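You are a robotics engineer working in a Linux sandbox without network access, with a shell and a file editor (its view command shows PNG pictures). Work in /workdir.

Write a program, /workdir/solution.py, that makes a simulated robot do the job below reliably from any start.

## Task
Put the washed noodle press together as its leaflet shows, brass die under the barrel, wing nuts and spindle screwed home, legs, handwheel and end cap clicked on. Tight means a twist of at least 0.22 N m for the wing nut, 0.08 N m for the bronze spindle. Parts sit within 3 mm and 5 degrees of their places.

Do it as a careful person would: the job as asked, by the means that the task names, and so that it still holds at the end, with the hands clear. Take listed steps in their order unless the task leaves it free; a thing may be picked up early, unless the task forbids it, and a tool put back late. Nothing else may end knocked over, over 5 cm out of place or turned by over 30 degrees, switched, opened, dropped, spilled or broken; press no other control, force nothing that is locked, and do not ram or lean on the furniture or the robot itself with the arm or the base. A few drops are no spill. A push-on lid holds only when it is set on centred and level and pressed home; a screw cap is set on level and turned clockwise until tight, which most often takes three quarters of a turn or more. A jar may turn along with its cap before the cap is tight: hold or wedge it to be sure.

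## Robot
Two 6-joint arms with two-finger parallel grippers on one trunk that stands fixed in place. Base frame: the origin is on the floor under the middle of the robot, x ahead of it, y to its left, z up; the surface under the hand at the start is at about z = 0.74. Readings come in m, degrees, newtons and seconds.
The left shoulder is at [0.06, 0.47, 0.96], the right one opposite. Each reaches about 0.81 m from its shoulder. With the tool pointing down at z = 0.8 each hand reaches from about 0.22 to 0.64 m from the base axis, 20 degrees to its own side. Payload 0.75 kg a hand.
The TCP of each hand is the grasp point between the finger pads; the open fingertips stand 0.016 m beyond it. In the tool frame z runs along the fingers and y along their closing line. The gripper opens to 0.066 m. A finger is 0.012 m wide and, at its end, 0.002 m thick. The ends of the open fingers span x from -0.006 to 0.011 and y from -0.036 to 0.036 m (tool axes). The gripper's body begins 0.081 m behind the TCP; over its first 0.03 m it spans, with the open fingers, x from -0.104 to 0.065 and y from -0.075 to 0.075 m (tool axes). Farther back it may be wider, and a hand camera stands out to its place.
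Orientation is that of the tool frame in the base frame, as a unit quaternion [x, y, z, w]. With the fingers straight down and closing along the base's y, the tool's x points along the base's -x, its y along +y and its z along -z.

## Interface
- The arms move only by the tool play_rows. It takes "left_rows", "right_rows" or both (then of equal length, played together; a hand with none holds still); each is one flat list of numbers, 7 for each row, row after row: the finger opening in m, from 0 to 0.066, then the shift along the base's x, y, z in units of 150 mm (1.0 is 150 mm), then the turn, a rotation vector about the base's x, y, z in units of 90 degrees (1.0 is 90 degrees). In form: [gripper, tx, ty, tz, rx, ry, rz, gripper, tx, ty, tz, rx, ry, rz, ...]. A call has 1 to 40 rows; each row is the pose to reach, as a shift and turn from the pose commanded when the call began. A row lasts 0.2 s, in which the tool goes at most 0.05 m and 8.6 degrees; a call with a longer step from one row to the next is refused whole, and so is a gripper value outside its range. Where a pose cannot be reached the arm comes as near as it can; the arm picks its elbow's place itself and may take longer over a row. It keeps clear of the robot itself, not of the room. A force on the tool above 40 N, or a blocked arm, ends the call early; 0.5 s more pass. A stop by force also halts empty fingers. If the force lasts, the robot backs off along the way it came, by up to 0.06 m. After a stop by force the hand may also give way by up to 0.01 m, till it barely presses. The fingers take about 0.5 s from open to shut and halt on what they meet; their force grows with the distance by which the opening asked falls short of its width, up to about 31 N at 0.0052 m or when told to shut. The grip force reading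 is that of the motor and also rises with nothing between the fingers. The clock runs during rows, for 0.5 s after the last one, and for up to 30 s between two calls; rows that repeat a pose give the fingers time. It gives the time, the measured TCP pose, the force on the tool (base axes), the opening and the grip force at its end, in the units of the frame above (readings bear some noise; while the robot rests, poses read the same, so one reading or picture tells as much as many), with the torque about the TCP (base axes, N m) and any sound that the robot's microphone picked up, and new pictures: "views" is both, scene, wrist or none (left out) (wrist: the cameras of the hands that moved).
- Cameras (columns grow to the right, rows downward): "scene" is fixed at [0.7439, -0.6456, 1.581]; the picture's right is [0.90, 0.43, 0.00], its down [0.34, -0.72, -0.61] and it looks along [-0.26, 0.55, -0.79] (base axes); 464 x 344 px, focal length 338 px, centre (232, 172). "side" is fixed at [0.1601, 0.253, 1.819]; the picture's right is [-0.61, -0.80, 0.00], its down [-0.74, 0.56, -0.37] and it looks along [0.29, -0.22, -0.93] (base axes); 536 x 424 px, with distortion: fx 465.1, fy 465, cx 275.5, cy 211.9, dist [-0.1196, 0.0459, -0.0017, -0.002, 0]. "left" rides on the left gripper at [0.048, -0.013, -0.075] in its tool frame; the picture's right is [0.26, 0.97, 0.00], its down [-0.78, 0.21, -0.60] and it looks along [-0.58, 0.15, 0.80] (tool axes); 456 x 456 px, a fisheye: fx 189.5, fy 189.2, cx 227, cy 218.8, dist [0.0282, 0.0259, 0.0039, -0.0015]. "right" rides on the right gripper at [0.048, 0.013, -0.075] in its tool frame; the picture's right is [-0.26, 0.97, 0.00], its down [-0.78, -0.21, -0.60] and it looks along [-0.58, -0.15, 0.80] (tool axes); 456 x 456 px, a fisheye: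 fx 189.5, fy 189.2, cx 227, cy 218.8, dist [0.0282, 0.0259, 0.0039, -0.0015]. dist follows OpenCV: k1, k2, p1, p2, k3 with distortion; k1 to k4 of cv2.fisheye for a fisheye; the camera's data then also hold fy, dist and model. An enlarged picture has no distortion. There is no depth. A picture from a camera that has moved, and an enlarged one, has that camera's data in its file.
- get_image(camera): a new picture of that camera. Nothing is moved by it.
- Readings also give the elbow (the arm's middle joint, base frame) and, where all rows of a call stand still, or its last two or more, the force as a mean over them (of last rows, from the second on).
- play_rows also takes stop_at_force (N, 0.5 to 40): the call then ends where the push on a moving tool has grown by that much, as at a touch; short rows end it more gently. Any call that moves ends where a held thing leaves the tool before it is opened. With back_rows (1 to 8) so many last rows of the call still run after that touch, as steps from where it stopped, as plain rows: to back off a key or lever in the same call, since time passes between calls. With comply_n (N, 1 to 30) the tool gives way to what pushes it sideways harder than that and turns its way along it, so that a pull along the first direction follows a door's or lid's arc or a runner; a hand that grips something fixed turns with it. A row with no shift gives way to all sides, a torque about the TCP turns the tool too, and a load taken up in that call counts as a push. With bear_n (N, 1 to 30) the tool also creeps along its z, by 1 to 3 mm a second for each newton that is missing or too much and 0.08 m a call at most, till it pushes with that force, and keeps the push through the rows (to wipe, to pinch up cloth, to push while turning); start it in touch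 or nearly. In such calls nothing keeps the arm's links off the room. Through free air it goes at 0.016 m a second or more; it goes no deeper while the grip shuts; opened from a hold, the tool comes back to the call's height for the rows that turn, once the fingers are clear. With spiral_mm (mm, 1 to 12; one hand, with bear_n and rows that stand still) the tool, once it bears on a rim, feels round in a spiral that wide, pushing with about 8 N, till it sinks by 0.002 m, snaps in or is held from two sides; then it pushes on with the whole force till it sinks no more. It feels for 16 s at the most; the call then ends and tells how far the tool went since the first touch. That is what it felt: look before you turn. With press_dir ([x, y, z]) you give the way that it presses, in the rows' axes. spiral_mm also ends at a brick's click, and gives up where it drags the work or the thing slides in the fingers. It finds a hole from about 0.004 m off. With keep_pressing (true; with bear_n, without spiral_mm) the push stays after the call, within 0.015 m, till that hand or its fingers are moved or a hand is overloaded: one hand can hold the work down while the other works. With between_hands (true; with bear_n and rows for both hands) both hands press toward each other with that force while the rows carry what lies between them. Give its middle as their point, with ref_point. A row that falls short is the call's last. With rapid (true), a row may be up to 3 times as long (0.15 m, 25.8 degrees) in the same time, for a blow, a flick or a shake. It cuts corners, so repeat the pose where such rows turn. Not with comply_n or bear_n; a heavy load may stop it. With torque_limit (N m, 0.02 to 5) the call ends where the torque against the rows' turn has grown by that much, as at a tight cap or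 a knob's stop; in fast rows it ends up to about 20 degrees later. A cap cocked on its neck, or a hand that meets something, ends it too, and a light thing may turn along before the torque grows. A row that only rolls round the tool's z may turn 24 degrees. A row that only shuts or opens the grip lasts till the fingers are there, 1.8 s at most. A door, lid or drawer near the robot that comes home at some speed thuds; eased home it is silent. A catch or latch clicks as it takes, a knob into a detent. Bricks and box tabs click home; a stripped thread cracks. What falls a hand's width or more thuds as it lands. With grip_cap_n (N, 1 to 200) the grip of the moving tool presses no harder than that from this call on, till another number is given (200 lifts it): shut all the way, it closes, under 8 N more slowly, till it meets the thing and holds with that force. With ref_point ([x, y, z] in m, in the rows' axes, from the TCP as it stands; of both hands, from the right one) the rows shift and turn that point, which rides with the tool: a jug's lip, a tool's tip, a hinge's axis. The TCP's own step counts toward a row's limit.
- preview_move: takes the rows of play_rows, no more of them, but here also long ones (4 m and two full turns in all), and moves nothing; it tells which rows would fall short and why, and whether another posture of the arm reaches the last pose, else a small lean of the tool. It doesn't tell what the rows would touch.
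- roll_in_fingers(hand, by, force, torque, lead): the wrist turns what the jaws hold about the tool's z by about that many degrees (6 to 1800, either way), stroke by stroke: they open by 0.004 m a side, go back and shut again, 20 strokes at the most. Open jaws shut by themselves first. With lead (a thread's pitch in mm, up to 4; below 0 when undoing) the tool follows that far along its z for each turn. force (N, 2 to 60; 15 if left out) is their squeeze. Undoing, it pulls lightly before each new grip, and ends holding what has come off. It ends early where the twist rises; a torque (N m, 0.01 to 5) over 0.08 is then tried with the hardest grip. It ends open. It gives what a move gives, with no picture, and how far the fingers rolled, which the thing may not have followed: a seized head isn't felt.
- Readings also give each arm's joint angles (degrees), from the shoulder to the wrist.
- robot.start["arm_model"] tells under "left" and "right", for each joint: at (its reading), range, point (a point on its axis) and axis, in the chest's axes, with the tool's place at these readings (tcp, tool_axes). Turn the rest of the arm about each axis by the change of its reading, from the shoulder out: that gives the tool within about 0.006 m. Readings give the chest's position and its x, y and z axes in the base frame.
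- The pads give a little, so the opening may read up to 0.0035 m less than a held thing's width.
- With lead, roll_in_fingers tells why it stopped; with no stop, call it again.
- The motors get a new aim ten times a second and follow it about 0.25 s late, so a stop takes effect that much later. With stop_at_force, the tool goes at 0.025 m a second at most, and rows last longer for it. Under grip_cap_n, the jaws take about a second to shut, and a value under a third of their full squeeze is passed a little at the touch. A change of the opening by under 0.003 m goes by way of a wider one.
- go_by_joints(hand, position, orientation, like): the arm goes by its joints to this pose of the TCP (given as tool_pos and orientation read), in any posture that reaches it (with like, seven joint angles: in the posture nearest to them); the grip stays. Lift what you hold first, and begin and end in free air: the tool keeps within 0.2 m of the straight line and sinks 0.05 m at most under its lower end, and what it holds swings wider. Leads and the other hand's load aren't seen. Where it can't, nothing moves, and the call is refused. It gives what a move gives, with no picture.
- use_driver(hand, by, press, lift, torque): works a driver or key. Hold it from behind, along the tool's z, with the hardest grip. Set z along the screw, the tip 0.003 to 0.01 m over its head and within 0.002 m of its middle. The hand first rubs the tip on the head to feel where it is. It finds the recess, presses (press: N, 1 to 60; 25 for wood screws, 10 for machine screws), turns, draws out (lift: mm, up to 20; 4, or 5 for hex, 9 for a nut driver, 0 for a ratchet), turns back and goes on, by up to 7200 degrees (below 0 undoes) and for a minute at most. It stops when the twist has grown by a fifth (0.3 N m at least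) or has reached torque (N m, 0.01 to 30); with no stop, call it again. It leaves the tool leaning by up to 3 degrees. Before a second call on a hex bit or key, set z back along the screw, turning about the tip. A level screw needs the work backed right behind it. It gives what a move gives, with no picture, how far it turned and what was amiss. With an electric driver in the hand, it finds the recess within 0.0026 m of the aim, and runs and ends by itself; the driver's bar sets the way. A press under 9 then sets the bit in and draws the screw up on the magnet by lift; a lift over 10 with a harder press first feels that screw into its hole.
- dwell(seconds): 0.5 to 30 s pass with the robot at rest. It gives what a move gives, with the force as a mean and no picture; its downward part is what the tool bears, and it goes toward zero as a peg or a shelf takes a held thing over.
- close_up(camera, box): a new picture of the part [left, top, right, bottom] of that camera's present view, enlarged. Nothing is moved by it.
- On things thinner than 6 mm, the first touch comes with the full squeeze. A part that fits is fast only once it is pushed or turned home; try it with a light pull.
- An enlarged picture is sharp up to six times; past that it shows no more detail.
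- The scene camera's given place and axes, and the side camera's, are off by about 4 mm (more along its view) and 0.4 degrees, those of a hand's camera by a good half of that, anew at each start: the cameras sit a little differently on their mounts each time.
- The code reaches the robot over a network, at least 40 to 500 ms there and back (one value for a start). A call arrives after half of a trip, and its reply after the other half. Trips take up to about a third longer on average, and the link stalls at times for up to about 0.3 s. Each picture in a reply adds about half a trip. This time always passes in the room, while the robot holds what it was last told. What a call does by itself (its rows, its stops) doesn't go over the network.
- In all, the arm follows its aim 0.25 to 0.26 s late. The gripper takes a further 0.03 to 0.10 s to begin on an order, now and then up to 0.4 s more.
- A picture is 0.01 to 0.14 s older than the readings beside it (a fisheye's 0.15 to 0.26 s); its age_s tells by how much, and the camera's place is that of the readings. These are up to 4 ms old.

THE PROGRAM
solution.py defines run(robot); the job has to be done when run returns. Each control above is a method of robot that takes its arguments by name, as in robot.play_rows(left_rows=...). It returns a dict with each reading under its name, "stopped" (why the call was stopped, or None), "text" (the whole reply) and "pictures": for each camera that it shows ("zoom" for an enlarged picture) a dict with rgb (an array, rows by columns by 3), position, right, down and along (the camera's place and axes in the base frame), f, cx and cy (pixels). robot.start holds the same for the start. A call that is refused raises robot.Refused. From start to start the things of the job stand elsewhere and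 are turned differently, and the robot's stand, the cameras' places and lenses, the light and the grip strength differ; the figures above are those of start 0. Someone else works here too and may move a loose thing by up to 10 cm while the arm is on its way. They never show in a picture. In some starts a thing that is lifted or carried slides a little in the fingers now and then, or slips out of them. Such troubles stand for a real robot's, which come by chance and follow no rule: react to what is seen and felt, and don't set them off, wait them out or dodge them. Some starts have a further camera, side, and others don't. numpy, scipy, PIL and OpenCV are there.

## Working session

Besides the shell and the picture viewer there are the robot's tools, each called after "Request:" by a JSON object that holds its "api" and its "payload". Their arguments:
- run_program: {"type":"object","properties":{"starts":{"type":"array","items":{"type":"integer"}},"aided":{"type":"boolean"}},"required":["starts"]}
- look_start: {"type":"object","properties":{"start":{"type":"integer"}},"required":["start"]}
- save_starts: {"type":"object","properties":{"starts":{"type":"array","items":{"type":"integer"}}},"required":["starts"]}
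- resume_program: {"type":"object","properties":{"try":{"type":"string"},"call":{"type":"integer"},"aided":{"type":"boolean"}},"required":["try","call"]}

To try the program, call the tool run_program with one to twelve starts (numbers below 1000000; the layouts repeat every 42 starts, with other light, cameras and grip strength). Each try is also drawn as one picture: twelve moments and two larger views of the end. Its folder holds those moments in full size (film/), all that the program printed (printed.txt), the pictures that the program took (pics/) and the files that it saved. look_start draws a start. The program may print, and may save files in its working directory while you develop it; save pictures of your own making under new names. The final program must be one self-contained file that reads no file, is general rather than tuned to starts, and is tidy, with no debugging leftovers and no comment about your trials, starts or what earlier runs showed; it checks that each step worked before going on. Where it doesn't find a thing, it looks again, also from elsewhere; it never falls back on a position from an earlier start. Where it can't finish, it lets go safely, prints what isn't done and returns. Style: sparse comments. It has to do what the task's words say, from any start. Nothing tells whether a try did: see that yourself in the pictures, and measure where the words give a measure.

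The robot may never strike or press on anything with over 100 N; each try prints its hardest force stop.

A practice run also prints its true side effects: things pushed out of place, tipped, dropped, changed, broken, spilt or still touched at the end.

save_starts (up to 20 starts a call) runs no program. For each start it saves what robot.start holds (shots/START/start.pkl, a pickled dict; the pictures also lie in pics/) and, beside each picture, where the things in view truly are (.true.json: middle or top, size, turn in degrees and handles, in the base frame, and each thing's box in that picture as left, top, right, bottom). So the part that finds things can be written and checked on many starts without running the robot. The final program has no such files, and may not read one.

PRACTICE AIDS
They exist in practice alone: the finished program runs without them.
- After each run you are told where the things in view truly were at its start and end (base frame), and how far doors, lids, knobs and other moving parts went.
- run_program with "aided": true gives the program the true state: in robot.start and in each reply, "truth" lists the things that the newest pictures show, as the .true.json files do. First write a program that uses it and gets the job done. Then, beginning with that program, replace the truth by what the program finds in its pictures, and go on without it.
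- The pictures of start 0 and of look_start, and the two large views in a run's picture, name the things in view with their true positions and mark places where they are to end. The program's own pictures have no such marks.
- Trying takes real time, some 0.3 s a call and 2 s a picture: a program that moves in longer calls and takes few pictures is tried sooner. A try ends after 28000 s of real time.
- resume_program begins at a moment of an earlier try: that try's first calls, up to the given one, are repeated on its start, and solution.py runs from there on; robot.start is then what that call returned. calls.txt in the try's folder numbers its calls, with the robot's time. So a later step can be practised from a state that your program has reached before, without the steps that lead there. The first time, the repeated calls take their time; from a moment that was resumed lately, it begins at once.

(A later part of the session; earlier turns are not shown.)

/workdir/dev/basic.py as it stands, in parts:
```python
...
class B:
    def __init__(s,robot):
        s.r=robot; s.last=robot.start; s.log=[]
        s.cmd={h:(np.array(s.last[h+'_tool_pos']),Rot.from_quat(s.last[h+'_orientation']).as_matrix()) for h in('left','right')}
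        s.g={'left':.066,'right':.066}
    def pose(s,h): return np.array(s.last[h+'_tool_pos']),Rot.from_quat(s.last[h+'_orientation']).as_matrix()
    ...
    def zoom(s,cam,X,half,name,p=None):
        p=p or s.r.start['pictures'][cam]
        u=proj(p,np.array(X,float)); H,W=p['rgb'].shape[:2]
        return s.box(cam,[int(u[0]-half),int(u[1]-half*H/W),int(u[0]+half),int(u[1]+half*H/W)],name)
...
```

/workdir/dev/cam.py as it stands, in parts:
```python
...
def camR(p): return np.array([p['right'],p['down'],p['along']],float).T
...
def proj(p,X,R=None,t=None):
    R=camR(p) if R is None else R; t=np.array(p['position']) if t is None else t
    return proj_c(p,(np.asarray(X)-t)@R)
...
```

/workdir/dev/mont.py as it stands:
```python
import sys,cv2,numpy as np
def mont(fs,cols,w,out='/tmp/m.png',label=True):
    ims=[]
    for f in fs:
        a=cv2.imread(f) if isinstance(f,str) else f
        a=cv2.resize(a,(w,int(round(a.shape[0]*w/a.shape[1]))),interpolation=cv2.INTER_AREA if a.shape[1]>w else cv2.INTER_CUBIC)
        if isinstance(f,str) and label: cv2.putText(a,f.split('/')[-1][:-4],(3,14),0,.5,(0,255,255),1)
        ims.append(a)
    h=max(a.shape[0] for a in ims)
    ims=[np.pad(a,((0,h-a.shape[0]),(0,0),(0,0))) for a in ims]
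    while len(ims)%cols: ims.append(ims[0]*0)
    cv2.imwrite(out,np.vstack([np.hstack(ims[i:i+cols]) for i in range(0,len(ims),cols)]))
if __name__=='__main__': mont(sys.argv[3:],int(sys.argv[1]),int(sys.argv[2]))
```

View /tmp/m.png

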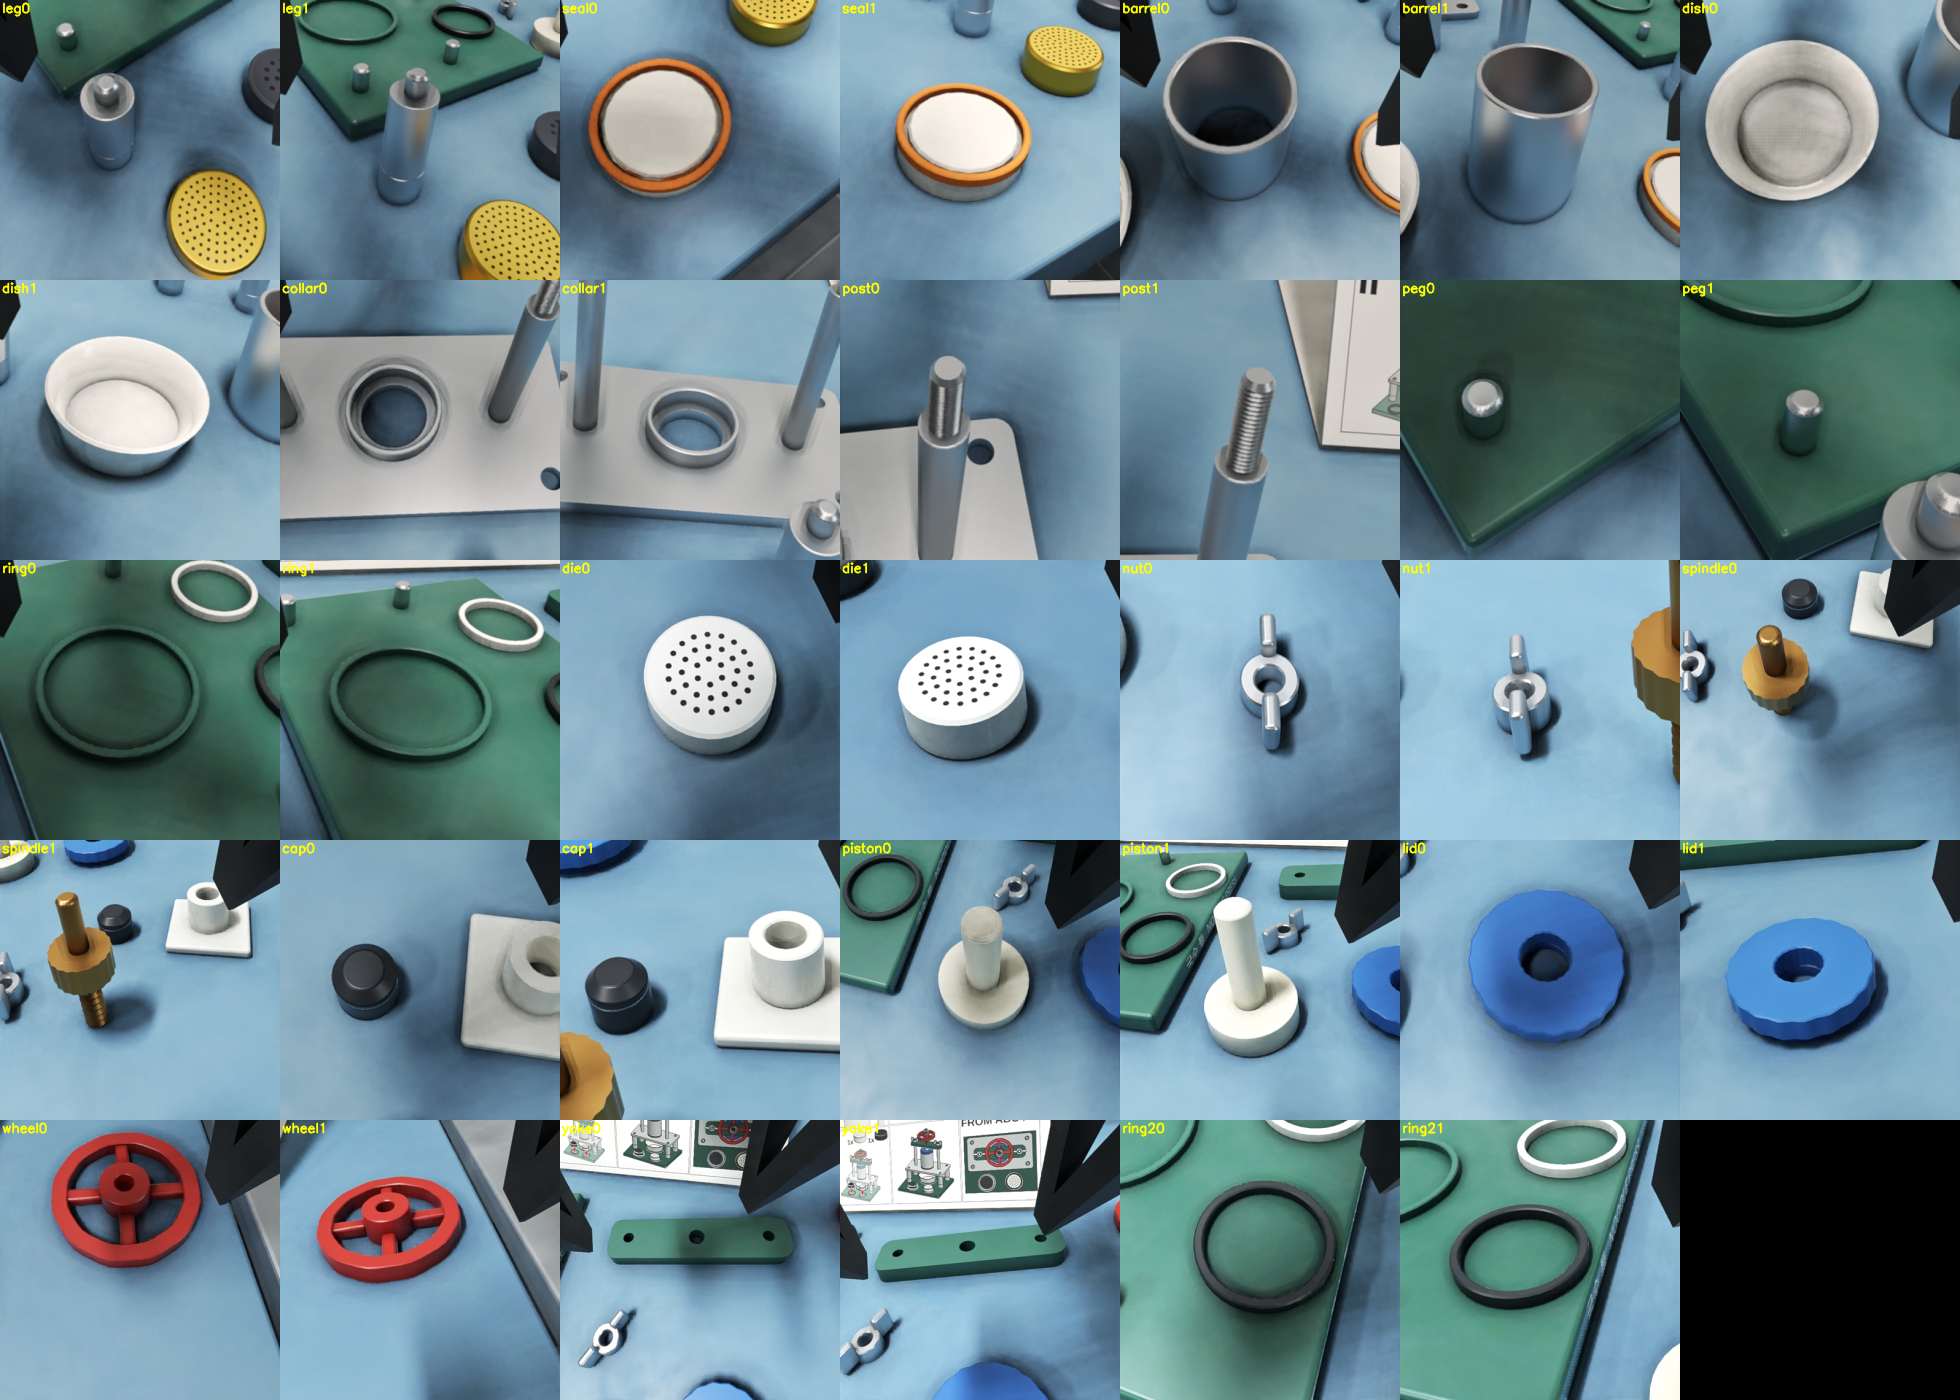

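View /tmp/m2.png

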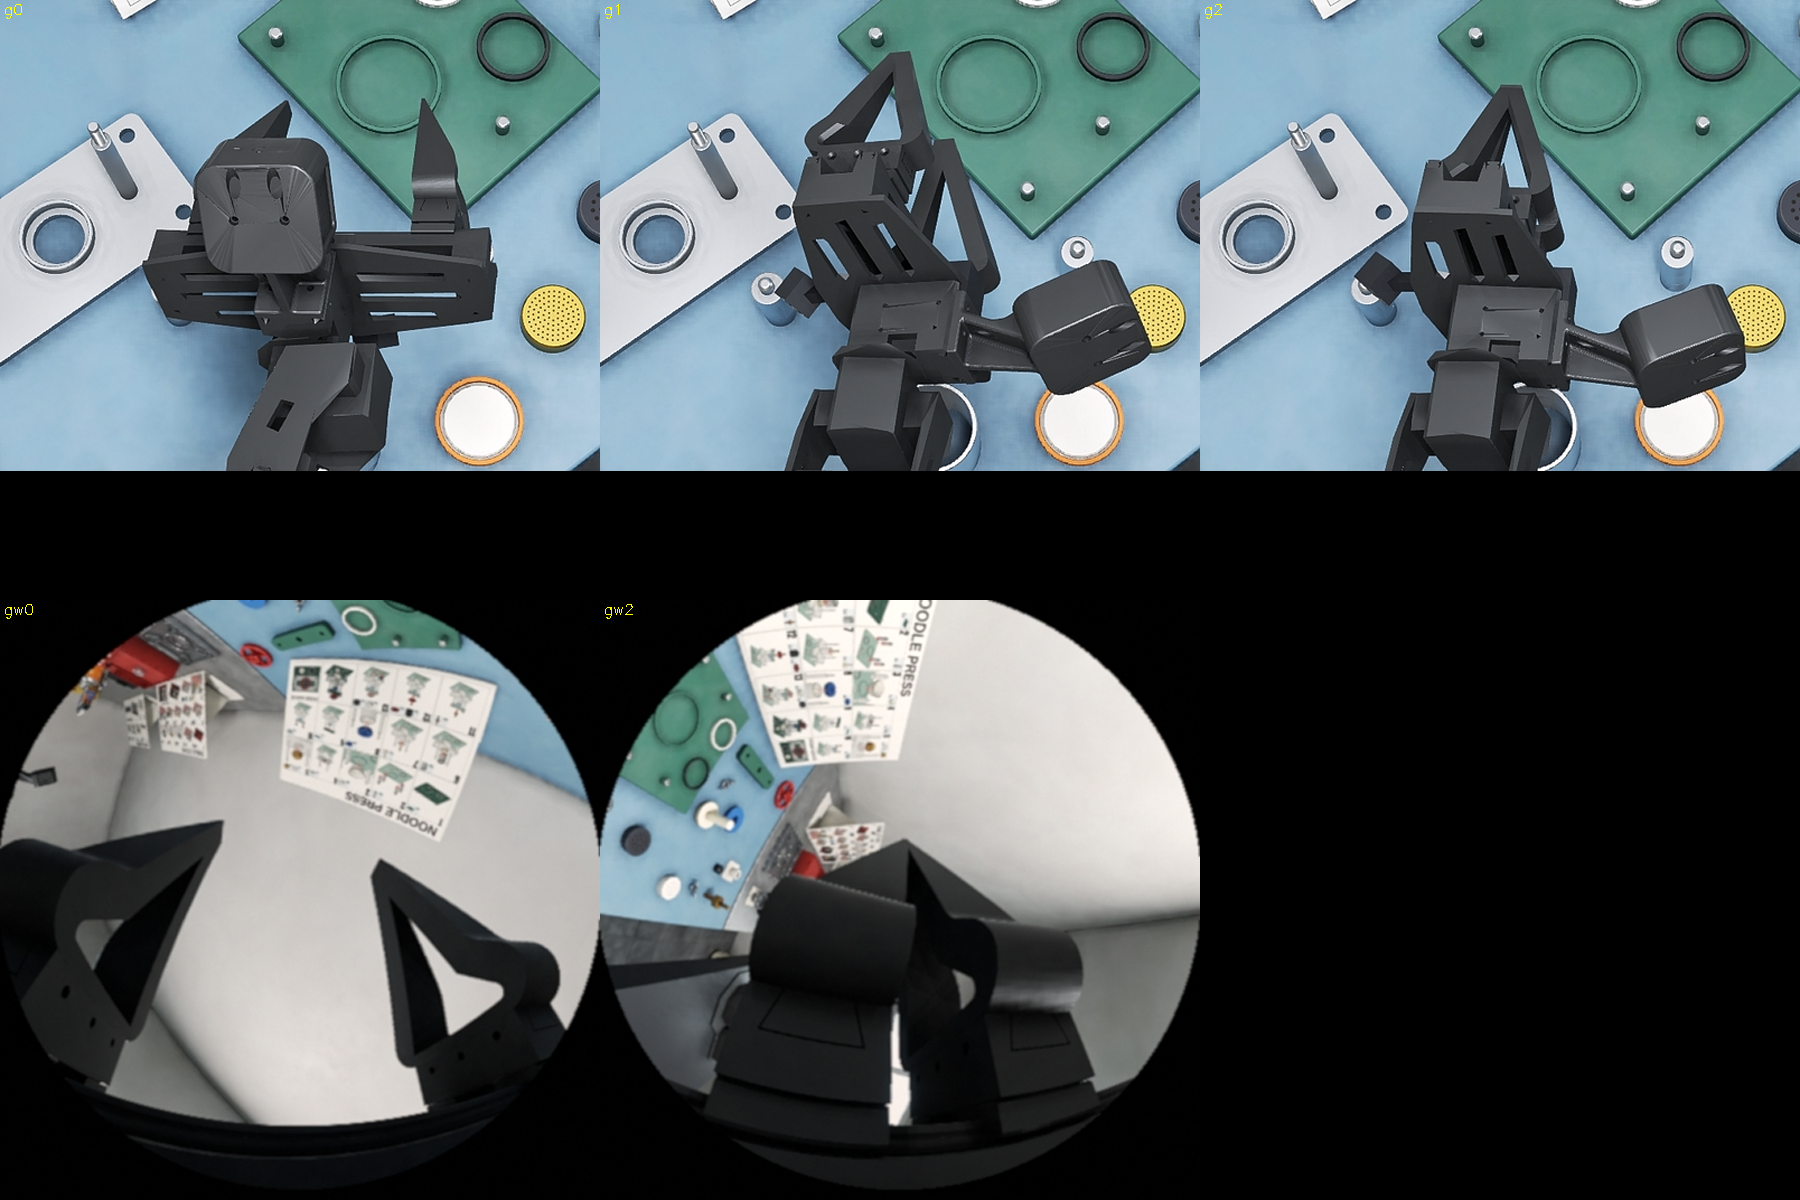

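```bash
cd /workdir/dev; cat > t2.py <<'EOF'
from cam import *
import pickle
L={l[0]:l for l in pickle.load(open('../runs/007_start0/log.pkl','rb'))}
def rect(n,ax,off,r0,r1,res=.0003,gain=2):
    _,p,l,_=L[n]; t=np.array(l['left_tool_pos']); R=Rot.from_quat(l['left_orientation']).as_matrix()
    a=np.arange(r0[0],r0[1],res); z=np.arange(r1[1],r1[0],-res); A,Z=np.meshgrid(a,z)
    P=np.stack([A,0*A+off,Z] if ax==0 else [0*A+off,A,Z],-1)@R.T+t
    uv=proj(p,P).astype(np.float32)
    im=cv2.remap(p['rgb'][:,:,::-1].copy(),uv[...,0],uv[...,1],cv2.INTER_CUBIC)
    im=(255*(im/255.)**(1/gain)).astype(np.uint8)
    for g in np.arange(-.3,.3,.01):
        u=int(round((g-r0[0])/res)); v=int(round((r1[1]-g)/res))
        for g2 in np.arange(-.3,.3,.01): cv2.circle(im,(u,int(round((r1[1]-g2)/res))),1,(0,0,255),-1)
        cv2.putText(im,'%d'%round(g*1000),(u-10,12),0,.33,(0,0,0)); cv2.putText(im,'%d'%round(g*1000),(0,v+4),0,.35,(0,0,0))
    return im
a=rect('gw0',0,.033,(-.04,.04),(-.09,.03),.00015)
b=rect('g2',0,0,(-.125,.08),(-.21,.03))
c=rect('g0',1,0,(-.1,.1),(-.21,.03))
h=min(x.shape[0] for x in(a,b,c))
cv2.imwrite('/tmp/m.png',np.hstack([a[:h],b[:h],c[:h]]))
for n in('g0','g2'):
    l=L[n][2]; t=np.array(l['left_tool_pos']); R=Rot.from_quat(l['left_orientation']).as_matrix(); print(R.T@(L[n][1]['position']-t))
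for h in('left','right'):
  d=pickle.load(open('../shots/1/start.pkl','rb')); R=Rot.from_quat(d[h+'_orientation']).as_matrix(); p=d['pictures'][h]
  print(np.round(R.T@(p['position']-np.array(d[h+'_tool_pos'])),4),np.round(R.T@camR(p),4).T.tolist())
  d=pickle.load(open('../shots/2/start.pkl','rb')); R=Rot.from_quat(d[h+'_orientation']).as_matrix(); p=d['pictures'][h]
  print(np.round(R.T@(p['position']-np.array(d[h+'_tool_pos'])),4),np.round(R.T@camR(p),4).T.tolist())
EOF
python3 t2.py
```

```text
[-0.5745961  -0.10812309 -0.50450736]
[-0.08097172  0.63904086 -0.39023326]
[ 0.0472 -0.0132 -0.0756] [[0.2579, 0.9662, 0.0007], [-0.7757, 0.2075, -0.596], [-0.576, 0.1532, 0.8029]]
[ 0.0484 -0.013  -0.0756] [[0.2562, 0.9666, 0.0001], [-0.777, 0.2061, -0.5949], [-0.5751, 0.1523, 0.8038]]
[ 0.0473  0.0133 -0.0746] [[-0.256, 0.9666, 0.0013], [-0.7756, -0.2045, -0.5971], [-0.577, -0.1538, 0.8021]]
[ 0.0471  0.0124 -0.0746] [[-0.2562, 0.9666, 0.0021], [-0.7768, -0.2045, -0.5956], [-0.5753, -0.1542, 0.8033]]
```

View /tmp/m.png

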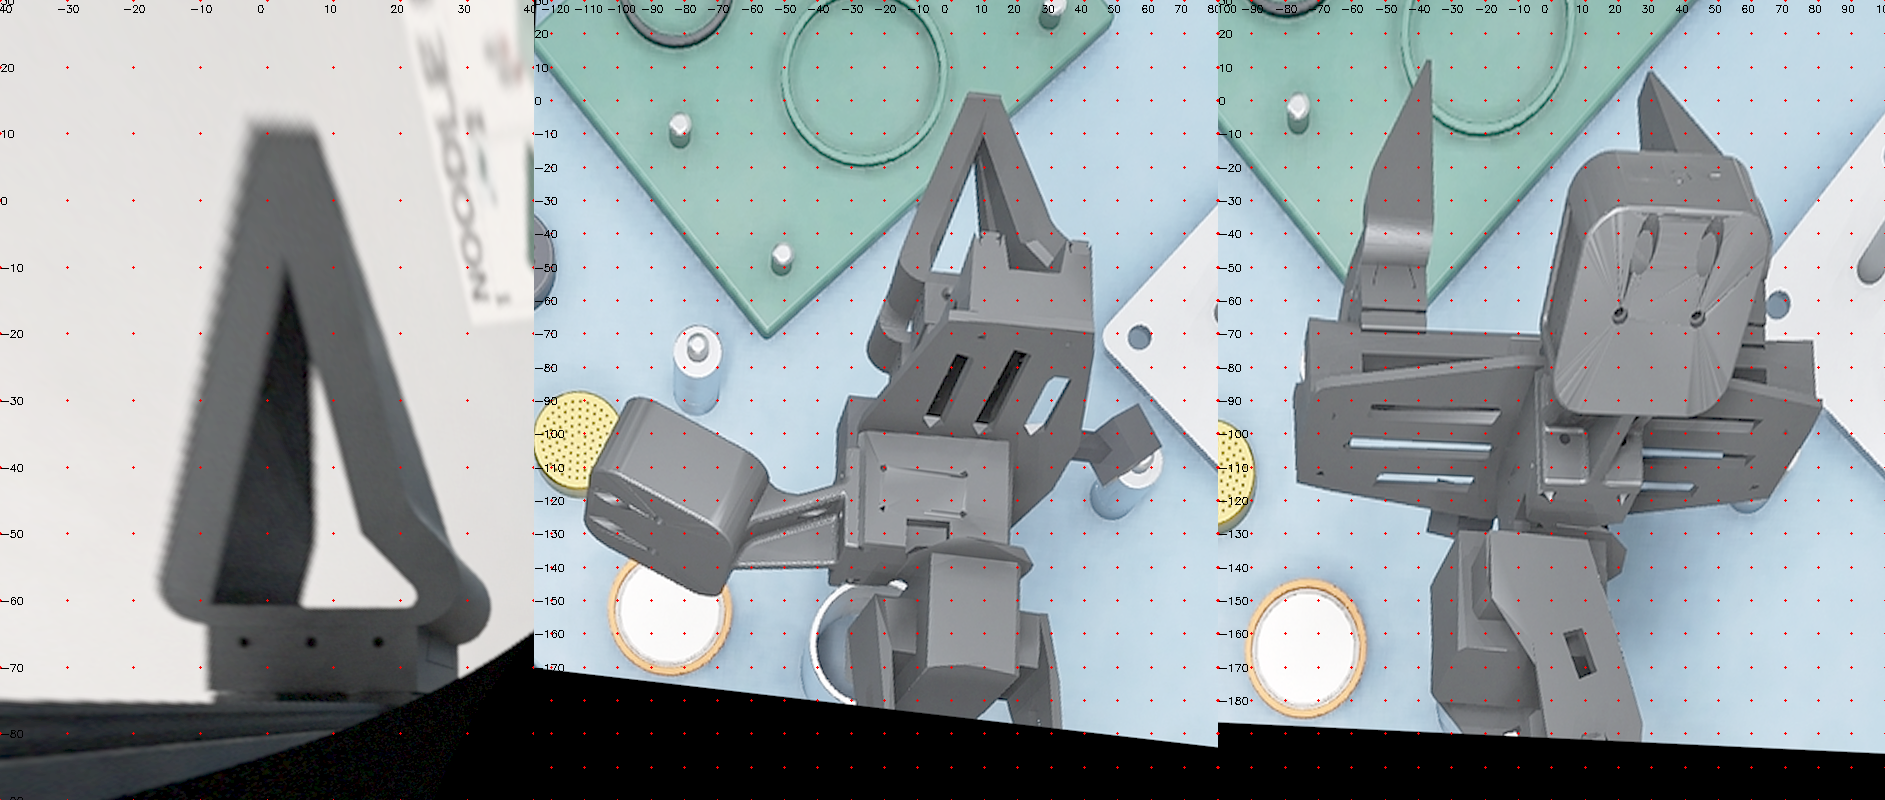

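```bash
mkdir -p /workdir/src; cd /workdir/src; cat > a_geom.py <<'EOF'
"""Assembles the noodle press.

Every part has a small geometric model. Its edges are fitted to the pictures to find the part, to learn where the
soft arms truly are, and to line up what a hand holds with its place. The base is fixed near the end of the arms'
reach, so grasps are planned with a leaning tool and checked for room.
"""
import itertools

import cv2
import numpy as np
from scipy.spatial.transform import Rotation

cv2.setNumThreads(1)

MM = 0.001
DEG = np.pi / 180
BENCH = 0.74
HANDS = ("left", "right")
UP = np.array([0.0, 0.0, 1.0])


# ---------------------------------------------------------------- frames

def norm(v):
    return float(np.linalg.norm(v))


def unit(v):
    return np.asarray(v, float) / (np.linalg.norm(v, axis=-1, keepdims=True) + 1e-12)


def wrap(a, period=2 * np.pi):
    return (a + period / 2) % period - period / 2


def rot(v):
    return cv2.Rodrigues(np.asarray(v, float))[0]


def rotvec(R):
    return Rotation.from_matrix(R).as_rotvec()


def frame(t=(0, 0, 0), R=None):
    T = np.eye(4)
    T[:3, 3] = t
    if R is not None:
        T[:3, :3] = R
    return T


def flat(x, y, z, yaw=0.0):
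    return frame((x, y, z), rot([0, 0, yaw]))


def inv(T):
    return frame(-T[:3, :3].T @ T[:3, 3], T[:3, :3].T)


def apply(T, P):
    return np.asarray(P) @ T[:3, :3].T + T[:3, 3]


def shifted(T, d):
    return frame(T[:3, 3] + d, T[:3, :3])


def nudged(T, x, pivot=None):
    """T shifted by x[:3] and turned by x[3:] about pivot, all in the outer frame."""
    pivot = T[:3, 3] if pivot is None else pivot
    R = rot(x[3:])
    return frame(pivot + R @ (T[:3, 3] - pivot) + x[:3], R @ T[:3, :3])


def gap(A, B):
    """The shift and turn that take A to B."""
    return np.r_[B[:3, 3] - A[:3, 3], rotvec(B[:3, :3] @ A[:3, :3].T)]


def yaw_of(T):
    return float(np.arctan2(T[1, 0], T[0, 0]))


def lean_of(T):
    return float(np.arccos(np.clip(T[2, 2], -1, 1)))


def spin(T, angle):
    return T @ flat(0, 0, 0, angle)


def skews(P):
    S = np.zeros(P.shape[:-1] + (3, 3))
    S[..., 0, 1], S[..., 0, 2], S[..., 1, 2] = -P[..., 2], P[..., 1], -P[..., 0]
    return S - np.swapaxes(S, -1, -2)


# ---------------------------------------------------------------- shapes

class Shape:
    """A part made of upright rounds and slabs (given in mm): its edges, outlines and solid volume."""

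    def __init__(self):
        self.points, self.tangents = np.zeros((0, 3)), np.zeros((0, 3))
        self.flanks = np.zeros((0, 5))
        self.solids = []
        self.low, self.high = np.full(3, 1.0), np.full(3, -1.0)

    def _add(self, P, T):
        self.points = np.vstack([self.points, P * MM])
        self.tangents = np.vstack([self.tangents, T])

    def _solid(self, at, z0, z1, half, boxy, holes):
        at, half = np.array(at) * MM, np.array(half) * MM
        self.solids.append((at, z0 * MM, z1 * MM, half, boxy, np.array(holes, float).reshape(-1, 3) * MM))
        self.low = np.minimum(self.low, [*(at - half), z0 * MM])
        self.high = np.maximum(self.high, [*(at + half), z1 * MM])

    def arc(self, z, r, at=(0, 0), start=0.0, sweep=2 * np.pi, count=None):
        count = count or max(4, int(sweep / np.pi * (8 + 0.9 * r)))
        a = start + sweep * (np.arange(count) + 0.5) / count
        c, s = np.cos(a), np.sin(a)
        self._add(np.c_[at[0] + r * c, at[1] + r * s, 0 * a + z], np.c_[-s, c, 0 * a])
        return self

    def line(self, a, b, count=None):
        a, b = np.array(a, float), np.array(b, float)
        count = count or max(3, int(norm(b - a) / 5))
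        self._add(a + np.outer((np.arange(count) + 0.5) / count, b - a), np.tile(unit(b - a), (count, 1)))
        return self

    def round(self, z0, z1, r0, r1=None, bore=0.0, at=(0, 0), rims="bt", bores="bt", flank=True):
        r1 = r0 if r1 is None else r1
        for key, z, r in (("b", z0, r0), ("t", z1, r1)):
            if key in rims:
                self.arc(z, r, at)
            if bore and key in bores:
                self.arc(z, bore, at)
        if flank:
            count = 1 + int(np.sqrt(z1 - z0) * 2)
            u = (np.arange(count) + 0.5) / count
            rows = np.c_[0 * u + at[0], 0 * u + at[1], z0 + u * (z1 - z0), r0 + u * (r1 - r0)] * MM
            self.flanks = np.vstack([self.flanks, np.c_[rows, 0 * u + (r1 - r0) / (z1 - z0)]])
        self._solid(at, z0, z1, [min(r0, r1)] * 2, False, [(*at, bore)] if bore else [])
        return self

    def slab(self, z0, z1, hx, hy, corner=0.0, holes=(), at=(0, 0), rims="bt"):
        for key, z in (("b", z0), ("t", z1)):
            if key not in rims:
                continue
            for s in (-1, 1):
                self.line((at[0] - hx + corner, at[1] + s * hy, z), (at[0] + hx - corner, at[1] + s * hy, z))
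                self.line((at[0] + s * hx, at[1] - hy + corner, z), (at[0] + s * hx, at[1] + hy - corner, z))
            if corner > 3:
                for k, (sx, sy) in enumerate(((1, 1), (-1, 1), (-1, -1), (1, -1))):
                    self.arc(z, corner, (at[0] + sx * (hx - corner), at[1] + sy * (hy - corner)), k * np.pi / 2, np.pi / 2)
            for x, y, r in holes:
                self.arc(z, r, (x, y))
        self._solid(at, z0, z1, (hx, hy), True, holes)
        return self

    @property
    def middle(self):
        return (self.low + self.high) / 2

    @property
    def radius(self):
        return norm(self.high - self.low) / 2

    def edges(self, eye):
        """Points and tangents of all edges and outlines for a viewer at eye."""
        x, y, z, r, slope = self.flanks.T
        dx, dy = eye[0] - x, eye[1] - y
        half = np.arccos(np.clip((r + slope * (eye[2] - z)) / (np.hypot(dx, dy) + 1e-9), -1, 1))
        P, T = [self.points], [self.tangents]
        for side in (-1, 1):
            a = np.arctan2(dy, dx) + side * half
            P.append(np.c_[x + r * np.cos(a), y + r * np.sin(a), z])
            T.append(unit(np.c_[slope * np.cos(a), slope * np.sin(a), 0 * a + 1]))
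        return np.vstack(P), np.vstack(T)

    def hides(self, P, eye, grow):
        """Which points the shape, grown by that much, hides from eye."""
        hidden = np.zeros(len(P), bool)
        D = eye - P
        D = np.where(np.abs(D) < 1e-9, 1e-9, D)
        flat_sq = D[:, 0] ** 2 + D[:, 1] ** 2

        def through_circle(x, y, r):
            ox, oy = P[:, 0] - x, P[:, 1] - y
            b = (ox * D[:, 0] + oy * D[:, 1]) / flat_sq
            disc = b * b - (ox * ox + oy * oy - r * r) / flat_sq
            root = np.where(disc > 0, np.sqrt(np.abs(disc)), -9.0)
            return -b - root, -b + root

        def through_band(axis, lo, hi):
            a, b = (lo - P[:, axis]) / D[:, axis], (hi - P[:, axis]) / D[:, axis]
            return np.minimum(a, b), np.maximum(a, b)

        for at, z0, z1, half, boxy, holes in self.solids:
            spans = [through_band(2, z0 - grow, z1 + grow)]
            if boxy:
                spans += [through_band(k, at[k] - half[k] - grow, at[k] + half[k] + grow) for k in (0, 1)]
            else:
                spans.append(through_circle(*at, half[0] + grow))
            enter = np.maximum(np.max([s[0] for s in spans], 0), 0)
            leave = np.minimum(np.min([s[1] for s in spans], 0), 1)
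            hit = leave > enter
            if hit.any():
                for x, y, r in holes:
                    a, b = through_circle(x, y, r - grow)
                    hit &= ~((a <= enter) & (b >= leave))
                hidden |= hit
        return hidden

    def distance(self, P):
        """Distance of points from the solid volume, below zero inside."""
        best = np.full(len(P), 1.0)
        for at, z0, z1, half, boxy, holes in self.solids:
            d = P[:, :2] - at
            if boxy:
                d = np.abs(d) - half
                side = np.hypot(*np.maximum(d, 0).T) + np.minimum(d.max(1), 0)
            else:
                side = np.hypot(*d.T) - half[0]
            for x, y, r in holes:
                side = np.maximum(side, r - np.hypot(P[:, 0] - x, P[:, 1] - y))
            tall = np.maximum(z0 - P[:, 2], P[:, 2] - z1)
            outside = np.hypot(np.maximum(side, 0), np.maximum(tall, 0))
            best = np.minimum(best, outside + np.minimum(np.maximum(side, tall), 0))
        return best


EOF
cat > c_vision.py <<'EOF'
# ---------------------------------------------------------------- pictures and edge fitting

class View:
    """A picture with its lens and the best known pose of its camera."""

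    def __init__(self, picture):
        self.rgb = np.ascontiguousarray(picture["rgb"])
        self.size = np.array(self.rgb.shape[1::-1])
        self.focal = np.array([picture["f"], picture.get("fy", picture["f"])], float)
        self.centre = np.array([picture["cx"], picture["cy"]], float) - PIXEL_MIDDLE
        self.model, self.dist = picture.get("model"), picture.get("dist")
        axes = np.array([picture["right"], picture["down"], picture["along"]], float).T
        self.given = frame(picture["position"], Rotation.from_matrix(axes).as_matrix())
        self.pose = self.given.copy()
        self.blockers = []
        self._slopes = None

    @property
    def eye(self):
        return self.pose[:3, 3]

    def lens(self, Q):
        z = Q[..., 2:]
        if self.model == "fisheye":
            r = np.linalg.norm(Q[..., :2], axis=-1, keepdims=True) + 1e-12
            t = np.arctan2(r, z)
            k, s = self.dist, t * t
            uv = Q[..., :2] * (t * (1 + s * (k[0] + s * (k[1] + s * (k[2] + s * k[3])))) / r)
        else:
            uv = Q[..., :2] / np.maximum(z, 1e-4)
            if self.model == "radial":
                k1, k2, p1, p2, k3 = self.dist
                u, v = np.clip(uv[..., 0], -1.3, 1.3), np.clip(uv[..., 1], -1.3, 1.3)
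                s = u * u + v * v
                g = 1 + s * (k1 + s * (k2 + s * k3))
                uv = np.stack([u * g + 2 * p1 * u * v + p2 * (s + 2 * u * u), v * g + p1 * (s + 2 * v * v) + 2 * p2 * u * v], -1)
        return uv * self.focal + self.centre

    def project(self, P):
        return self.lens((np.asarray(P) - self.eye) @ self.pose[:3, :3])

    def inside(self, uv, margin=3):
        ok = np.all((uv > margin) & (uv < self.size - 1 - margin), -1)
        if self.model == "fisheye":
            ok &= np.linalg.norm(uv - self.centre, axis=-1) < 0.47 * self.size[0] - margin
        return ok

    @property
    def slopes(self):
        if self._slopes is None:
            image = cv2.GaussianBlur(np.sqrt(self.rgb.astype(np.float32) + 20) * 20, (0, 0), 0.8)
            self._slopes = [cv2.Sobel(image, cv2.CV_32F, 1 - k, k, ksize=3, scale=1 / 8) for k in (0, 1)]
        return self._slopes

    def strength(self, uv, normal):
        """Colour change across the normal at pixels uv (N, K, 2), damped where the change runs another way."""
        uv = uv.astype(np.float32)
        gx, gy = (cv2.remap(g, uv, None, cv2.INTER_LINEAR) for g in self.slopes)
        nx, ny = (normal[:, k, None, None].astype(np.float32) for k in (0, 1))
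        across, along = ((gx * nx + gy * ny) ** 2).mean(-1), ((gy * nx - gx * ny) ** 2).mean(-1)
        return np.sqrt(across) * (across / (across + along + 0.05)) ** 2

    def colours(self, P):
        uv = self.project(P).astype(np.float32)
        return cv2.remap(self.rgb, uv.reshape(1, -1, 2), None, cv2.INTER_LINEAR)[0].astype(float)

    def hidden(self, P, others):
        """Which points lie behind the given (shape, pose, margin) bodies or behind the robot."""
        hidden = np.zeros(len(P), bool)
        ray = self.eye - P
        length_sq = (ray ** 2).sum(1) + 1e-12
        for shape, T, grow in list(others) + self.blockers:
            to = apply(T, shape.middle) - P
            near = to - ray * np.clip((to * ray).sum(1) / length_sq, 0, 1)[:, None]
            test = np.nonzero(~hidden & ((near ** 2).sum(1) < (shape.radius + grow) ** 2))[0]
            if len(test):
                back = inv(T)
                hidden[test] = shape.hides(apply(back, P[test]), apply(back, self.eye), grow)
        return hidden

    def visible_edges(self, shape, T, others=()):
        P, D = shape.edges(apply(inv(T), self.eye))
        P, D = apply(T, P), D @ T[:3, :3].T
        keep = self.inside(self.project(P))
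        P, D = P[keep], D[keep]
        keep = ~self.hidden(P, [(shape, T, -0.12 * MM), *others])
        return P[keep], D[keep]


class Edges:
    """Model edge points of one view, with the picture's edges found along their normals."""

    PEAKS = 6

    def __init__(self, view, P, D):
        self.view, self.P = view, P
        self.uv = view.project(P)
        jac = np.stack([view.project(P + e * 1e-5) - self.uv for e in np.eye(3)], -1) / 1e-5
        self.tangent = unit(np.einsum("nij,nj->ni", jac, D))
        self.normal = self.tangent[:, ::-1] * [1, -1]
        self.pull = np.einsum("ni,nij->nj", self.normal, jac)

    def jacobian(self, pivot):
        return np.c_[self.pull, np.cross(self.P - pivot, self.pull)]

    def search(self, reach):
        steps = np.arange(-reach - 1, reach + 2.0)
        line = self.uv[:, None] + steps[None, :, None] * self.normal[:, None]
        g = sum(self.view.strength(line + k * self.tangent[:, None], self.normal) for k in (-1.5, 0, 1.5)) / 3
        a, b, c = g[:, :-2], g[:, 1:-1], g[:, 2:]
        peak = (b >= a) & (b > c) & self.view.inside(line[:, 1:-1], 1)
        worth = np.where(peak, b * b / (b * b + 2.0 ** 2) * (0.6 + 0.4 * b / (b + 10)), 0)
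        where = steps[1:-1] + 0.5 * (a - c) / np.minimum(a - 2 * b + c, -1e-6) * peak
        order = np.argsort(-worth, 1)[:, :self.PEAKS + reach // 4]
        return np.take_along_axis(where, order, 1), np.take_along_axis(worth, order, 1)


def solve_edges(J, where, worth, start, reach, rng):
    """The change x, in units of its prior's spread, that lays the model edges (moving by J x) on found ones."""
    size = J.shape[1]
    per_point = min(1.0, 120 / len(J))

    def merit(x, width):
        miss = (where - (J @ x)[:, None]) / width
        return (worth * np.exp(-0.5 * miss * miss)).max(1).sum() * per_point - 0.25 * np.sum((x + start) ** 2)

    def settle(x, widths):
        for width in widths:
            w = worth * np.exp(-0.5 * ((where - (J @ x)[:, None]) / width) ** 2)
            total = w.sum(1)
            aim = (w * where).sum(1) / (total + 1e-9)
            weight = total / (total + 0.15) * worth.max(1) * per_point / max(width, 1.0) ** 2
            H = (J.T * weight) @ J + np.eye(size)
            x = np.linalg.solve(H, J.T @ (weight * aim) - start)
        return x, H

    seeds = [np.zeros(size)]
    if reach > 6:
        cells = np.arange(-reach - 2, reach + 3)
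        rows = np.arange(len(J))[::max(1, len(J) // 200)]
        cloud = rng.normal(size=(1200, size)) * rng.uniform(0.2, 1.4, (1200, 1)) - start
        for width in np.geomspace(reach / 6, 1.3, 4):
            table = (worth[rows, None] * np.exp(-0.5 * ((where[rows, None] - cells[:, None]) / width) ** 2)).max(2)
            table = (table - 0.7 * table.mean(1, keepdims=True)).astype(np.float32)
            index = np.clip(np.rint(cloud @ J[rows].T).astype(int) + reach + 2, 0, len(cells) - 1)
            score = table[np.arange(len(rows)), index].mean(1) * 120 - 0.25 * ((cloud + start) ** 2).sum(1)
            best = cloud[np.argsort(-score)[:24]]
            step = np.linalg.cholesky(np.linalg.inv(J[rows].T @ J[rows] / len(rows) / width ** 2 + 4 * np.eye(size)))
            jitter = rng.normal(size=(600, size)) @ step.T * rng.uniform(0.1, 0.9, (600, 1))
            cloud = np.vstack([best, np.repeat(best, 25, 0) + jitter])
        seeds += list(best[:12:3])
    tries = [settle(x, (2.0, 1.5, 1.2, 1.0, 0.8, 0.8)) for x in seeds]
    x, H = max(tries, key=lambda t: merit(t[0], 0.9))
    miss = np.abs(where - (J @ x)[:, None])
    return x, H, float((worth * (miss < 1.3)).max(1).mean())


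class Fit:
    """A fitted pose, its covariance as shift and turn about pivot, and how well the edges agreed."""

    def __init__(self, pose, cov=None, pivot=None, quality=0.0, count=0):
        self.pose, self.cov, self.pivot, self.quality, self.count = pose, cov, pivot, quality, count


def fit_pose(T, spread, pivot, edges_at, sign, rounds=3, most=40):
    """Refines T within spread (6 x n) about pivot; edges_at(T) gives the Edges that move with it, or against it."""
    rng = np.random.default_rng(1)
    x, fit = np.zeros(spread.shape[1]), Fit(T)
    for k in range(rounds):
        groups = [e for e in edges_at(fit.pose) if len(e.P)]
        if sum(len(e.P) for e in groups) < 12:
            return Fit(T)
        J = sign * np.vstack([e.jacobian(pivot + spread[:3] @ x) for e in groups]) @ spread
        reach = int(np.clip(2.5 * np.percentile(np.linalg.norm(J, axis=1), 80), 4, most))
        reach = min(reach, (most, 9, 4)[min(k, 2)])
        found = [e.search(reach) for e in groups]
        step, H, quality = solve_edges(J, np.vstack([f[0] for f in found]), np.vstack([f[1] for f in found]), x, reach, rng)
        x = x + step
        fit = Fit(nudged(T, spread @ x, pivot), spread @ np.linalg.inv(H) @ spread.T, pivot, quality, len(J))
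    return fit


def thinned(P, D, most):
    keep = np.linspace(0, len(P) - 1, most).astype(int) if len(P) > most else slice(None)
    return P[keep], D[keep]


def fit_body(views, shape, T, spread, others=(), **options):
    def edges_at(pose):
        return [Edges(v, *thinned(*v.visible_edges(shape, pose, others), 260)) for v in views]

    return fit_pose(T, spread, apply(T, shape.middle), edges_at, 1, **options)


def spread_of(shift, turn):
    """Columns of independent errors: shift in mm and turn in degrees, each one number or three."""
    S = np.diag(np.r_[np.broadcast_to(shift, 3) * MM, np.broadcast_to(turn, 3) * DEG])
    return S[:, np.diag(S) > 0]


EOF
cd ../dev; cat > fitdims.py <<'EOF'
import pickle,sys
PIXEL_MIDDLE=0.5
exec(open('../src/a_geom.py').read()); exec(open('../src/c_vision.py').read())
from mont import mont
L={}
for r in('004','007'):
    for l in pickle.load(open(f'../runs/{r}_start0/log.pkl','rb')): L[l[0]]=l[1]
def draw(v,bodies,scale=2):
    im=cv2.resize(v.rgb[:,:,::-1],None,fx=scale,fy=scale,interpolation=cv2.INTER_CUBIC)
    for s,T in bodies:
        P,D=v.visible_edges(s,T)
        if not len(P): continue
        for u in (v.project(P)+.5)*scale-.5: cv2.circle(im,tuple(int(round(a*8)) for a in u),8,(0,0,255),-1,cv2.LINE_AA,3)
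    return im
def fitdims(make,dims,free,T,names,iters=5,yawfree=False,show=None,crop=True,sig=1.0):
    views=[View(L[n]) for n in names]; dims=dict(dims); d0=dict(dims)
    Ts=[T.copy() for v in views]
    for it in range(iters):
        s=make(**dims); A=[];b=[];W=[];q=[]
        for i,(n,v) in enumerate(zip(names,views)):
            fixed='side' in n or 'scene' in n
            S=spread_of([5,5,2],[.3,.3,4*yawfree]) if fixed else spread_of(8,[3,3,5*yawfree])
            if it==0: Ts[i]=fit_body([v],s,T,S,rounds=3,most=70).pose
            else: Ts[i]=fit_body([v],s,Ts[i],S*.1,rounds=2).pose
        nf=len(free); rows=[]
        H=np.diag(np.r_[np.ones(nf)/sig**2,np.zeros(6*len(views))]); g=np.r_[[(d0[k]-dims[k])/sig**2 for k in free],np.zeros(6*len(views))]
        for i,(n,v) in enumerate(zip(names,views)):
            fixed='side' in n or 'scene' in n
            eye=apply(inv(Ts[i]),v.eye); P0,D0=s.edges(eye); P=apply(Ts[i],P0); D=D0@Ts[i][:3,:3].T
            keep=v.inside(v.project(P))&~v.hidden(P,[(s,Ts[i],-.12*MM)])
            e=Edges(v,P[keep],D[keep]); wh,wo=e.search(5)
            width=max(.8,2.5-it*.5)*(.7 if fixed else 1); w=wo*np.exp(-.5*(wh/width)**2); tot=w.sum(1); aim=(w*wh).sum(1)/(tot+1e-9); wt=tot/(tot+.15)
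            q.append(round(float((wo*(abs(wh)<1.3)).max(1).mean()),2))
            J=np.zeros((keep.sum(),nf+6*len(views)))
            for j,k in enumerate(free):
                P1,_=make(**{**dims,k:dims[k]+1e-5}).edges(eye)
                if len(P1)!=len(P0): P1,_=make(**{**dims,k:dims[k]-1e-5}).edges(eye); P1=2*P0-P1
                J[:,j]=((((P1-P0)/1e-5)@Ts[i][:3,:3].T)[keep]*e.pull).sum(1)
            sl=slice(nf+6*i,nf+6*i+6); J[:,sl]=e.jacobian(Ts[i][:3,3])
            H+=(J.T*wt)@J; g+=J.T@(wt*aim)
            pr=1/np.r_[[.004]*3,[.3*DEG]*2,1]**2 if fixed else 1/np.r_[[.01]*3,[4*DEG]*2,1]**2
            H[sl,sl]+=np.diag(pr); dd=gap(Ts[i],T); dd[5]=0; g[sl]+=pr*dd
        x=np.linalg.solve(H,g); sd=np.sqrt(np.diag(np.linalg.inv(H)))
        for j,k in enumerate(free): dims[k]+=x[j]
        for i in range(len(views)): Ts[i]=nudged(Ts[i],x[nf+6*i:nf+6*i+6])
    print(make.__name__,{k:(round(float(dims[k]),2),round(float(sd[j]),2)) for j,k in enumerate(free)},q)
    s=make(**dims); ims=[]
    for v,Ti in zip(views,Ts):
        im=draw(v,[(s,Ti)]); uv=v.project(v.visible_edges(s,Ti)[0])*2; c=(uv.min(0)+uv.max(0))/2; h=int((uv.max(0)-uv.min(0)).max()/2+15)
        ims.append(cv2.getRectSubPix(im,(2*h,2*h),tuple(float(a) for a in c)))
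    return dims,ims
EOF
cat > t3.py <<'EOF'
exec(open('fitdims.py').read())
def base(h,hx,hy,px,py,cy,pr,ph,pc,R0,R1,Rh,sx,sy,r0,r1,rh,ptr):
    s=Shape().slab(0,h,hx,hy,2)
    for a in(-1,1):
        for b in(-1,1):
            s.round(h,ph-pc,pr,at=(a*px,cy+b*py)).round(ph-pc,ph,pr,ptr,at=(a*px,cy+b*py),rims='t')
        s.round(h,h+rh,r1,bore=r0,at=(a*sx,sy))
    return s.round(h,h+Rh,R1,bore=R0,at=(0,cy))
d=dict(h=16,hx=105,hy=85,px=80,py=36,cy=30,pr=4.5,ph=32,pc=2,R0=34.5,R1=38,Rh=4,sx=40,sy=-57,r0=22.6,r1=26.6,rh=5,ptr=3)
d,ims=fitdims(base,d,[k for k in d if k not in('px',)],flat(.539,-.014,.74,6*DEG),['base_side','base1_scene','base2_scene','ring0','ring1','ring20','ring21','w0','leg1'],yawfree=True,iters=7)
mont(ims[:1]+ims[3:8],3,640)
EOF
time python3 t3.py
```

```text
base {'h': (15.46, 0.12), 'hx': (104.3, 0.07), 'hy': (83.99, 0.06), 'py': (36.02, 0.04), 'cy': (29.51, 0.04), 'pr': (4.94, 0.02), 'ph': (31.34, 0.13), 'pc': (1.43, 0.07), 'R0': (34.52, 0.03), 'R1': (37.74, 0.03), 'Rh': (4.26, 0.04), 'sx': (40.04, 0.03), 'sy': (-55.56, 0.05), 'r0': (22.8, 0.02), 'r1': (26.45, 0.02), 'rh': (5.02, 0.03), 'ptr': (3.71, 0.04)} [0.75, 0.74, 0.67, 0.67, 0.65, 0.49, 0.75, 0.6, 0.66]
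real	0m4.800s
user	0m8.323s
sys	0m0.213s
```

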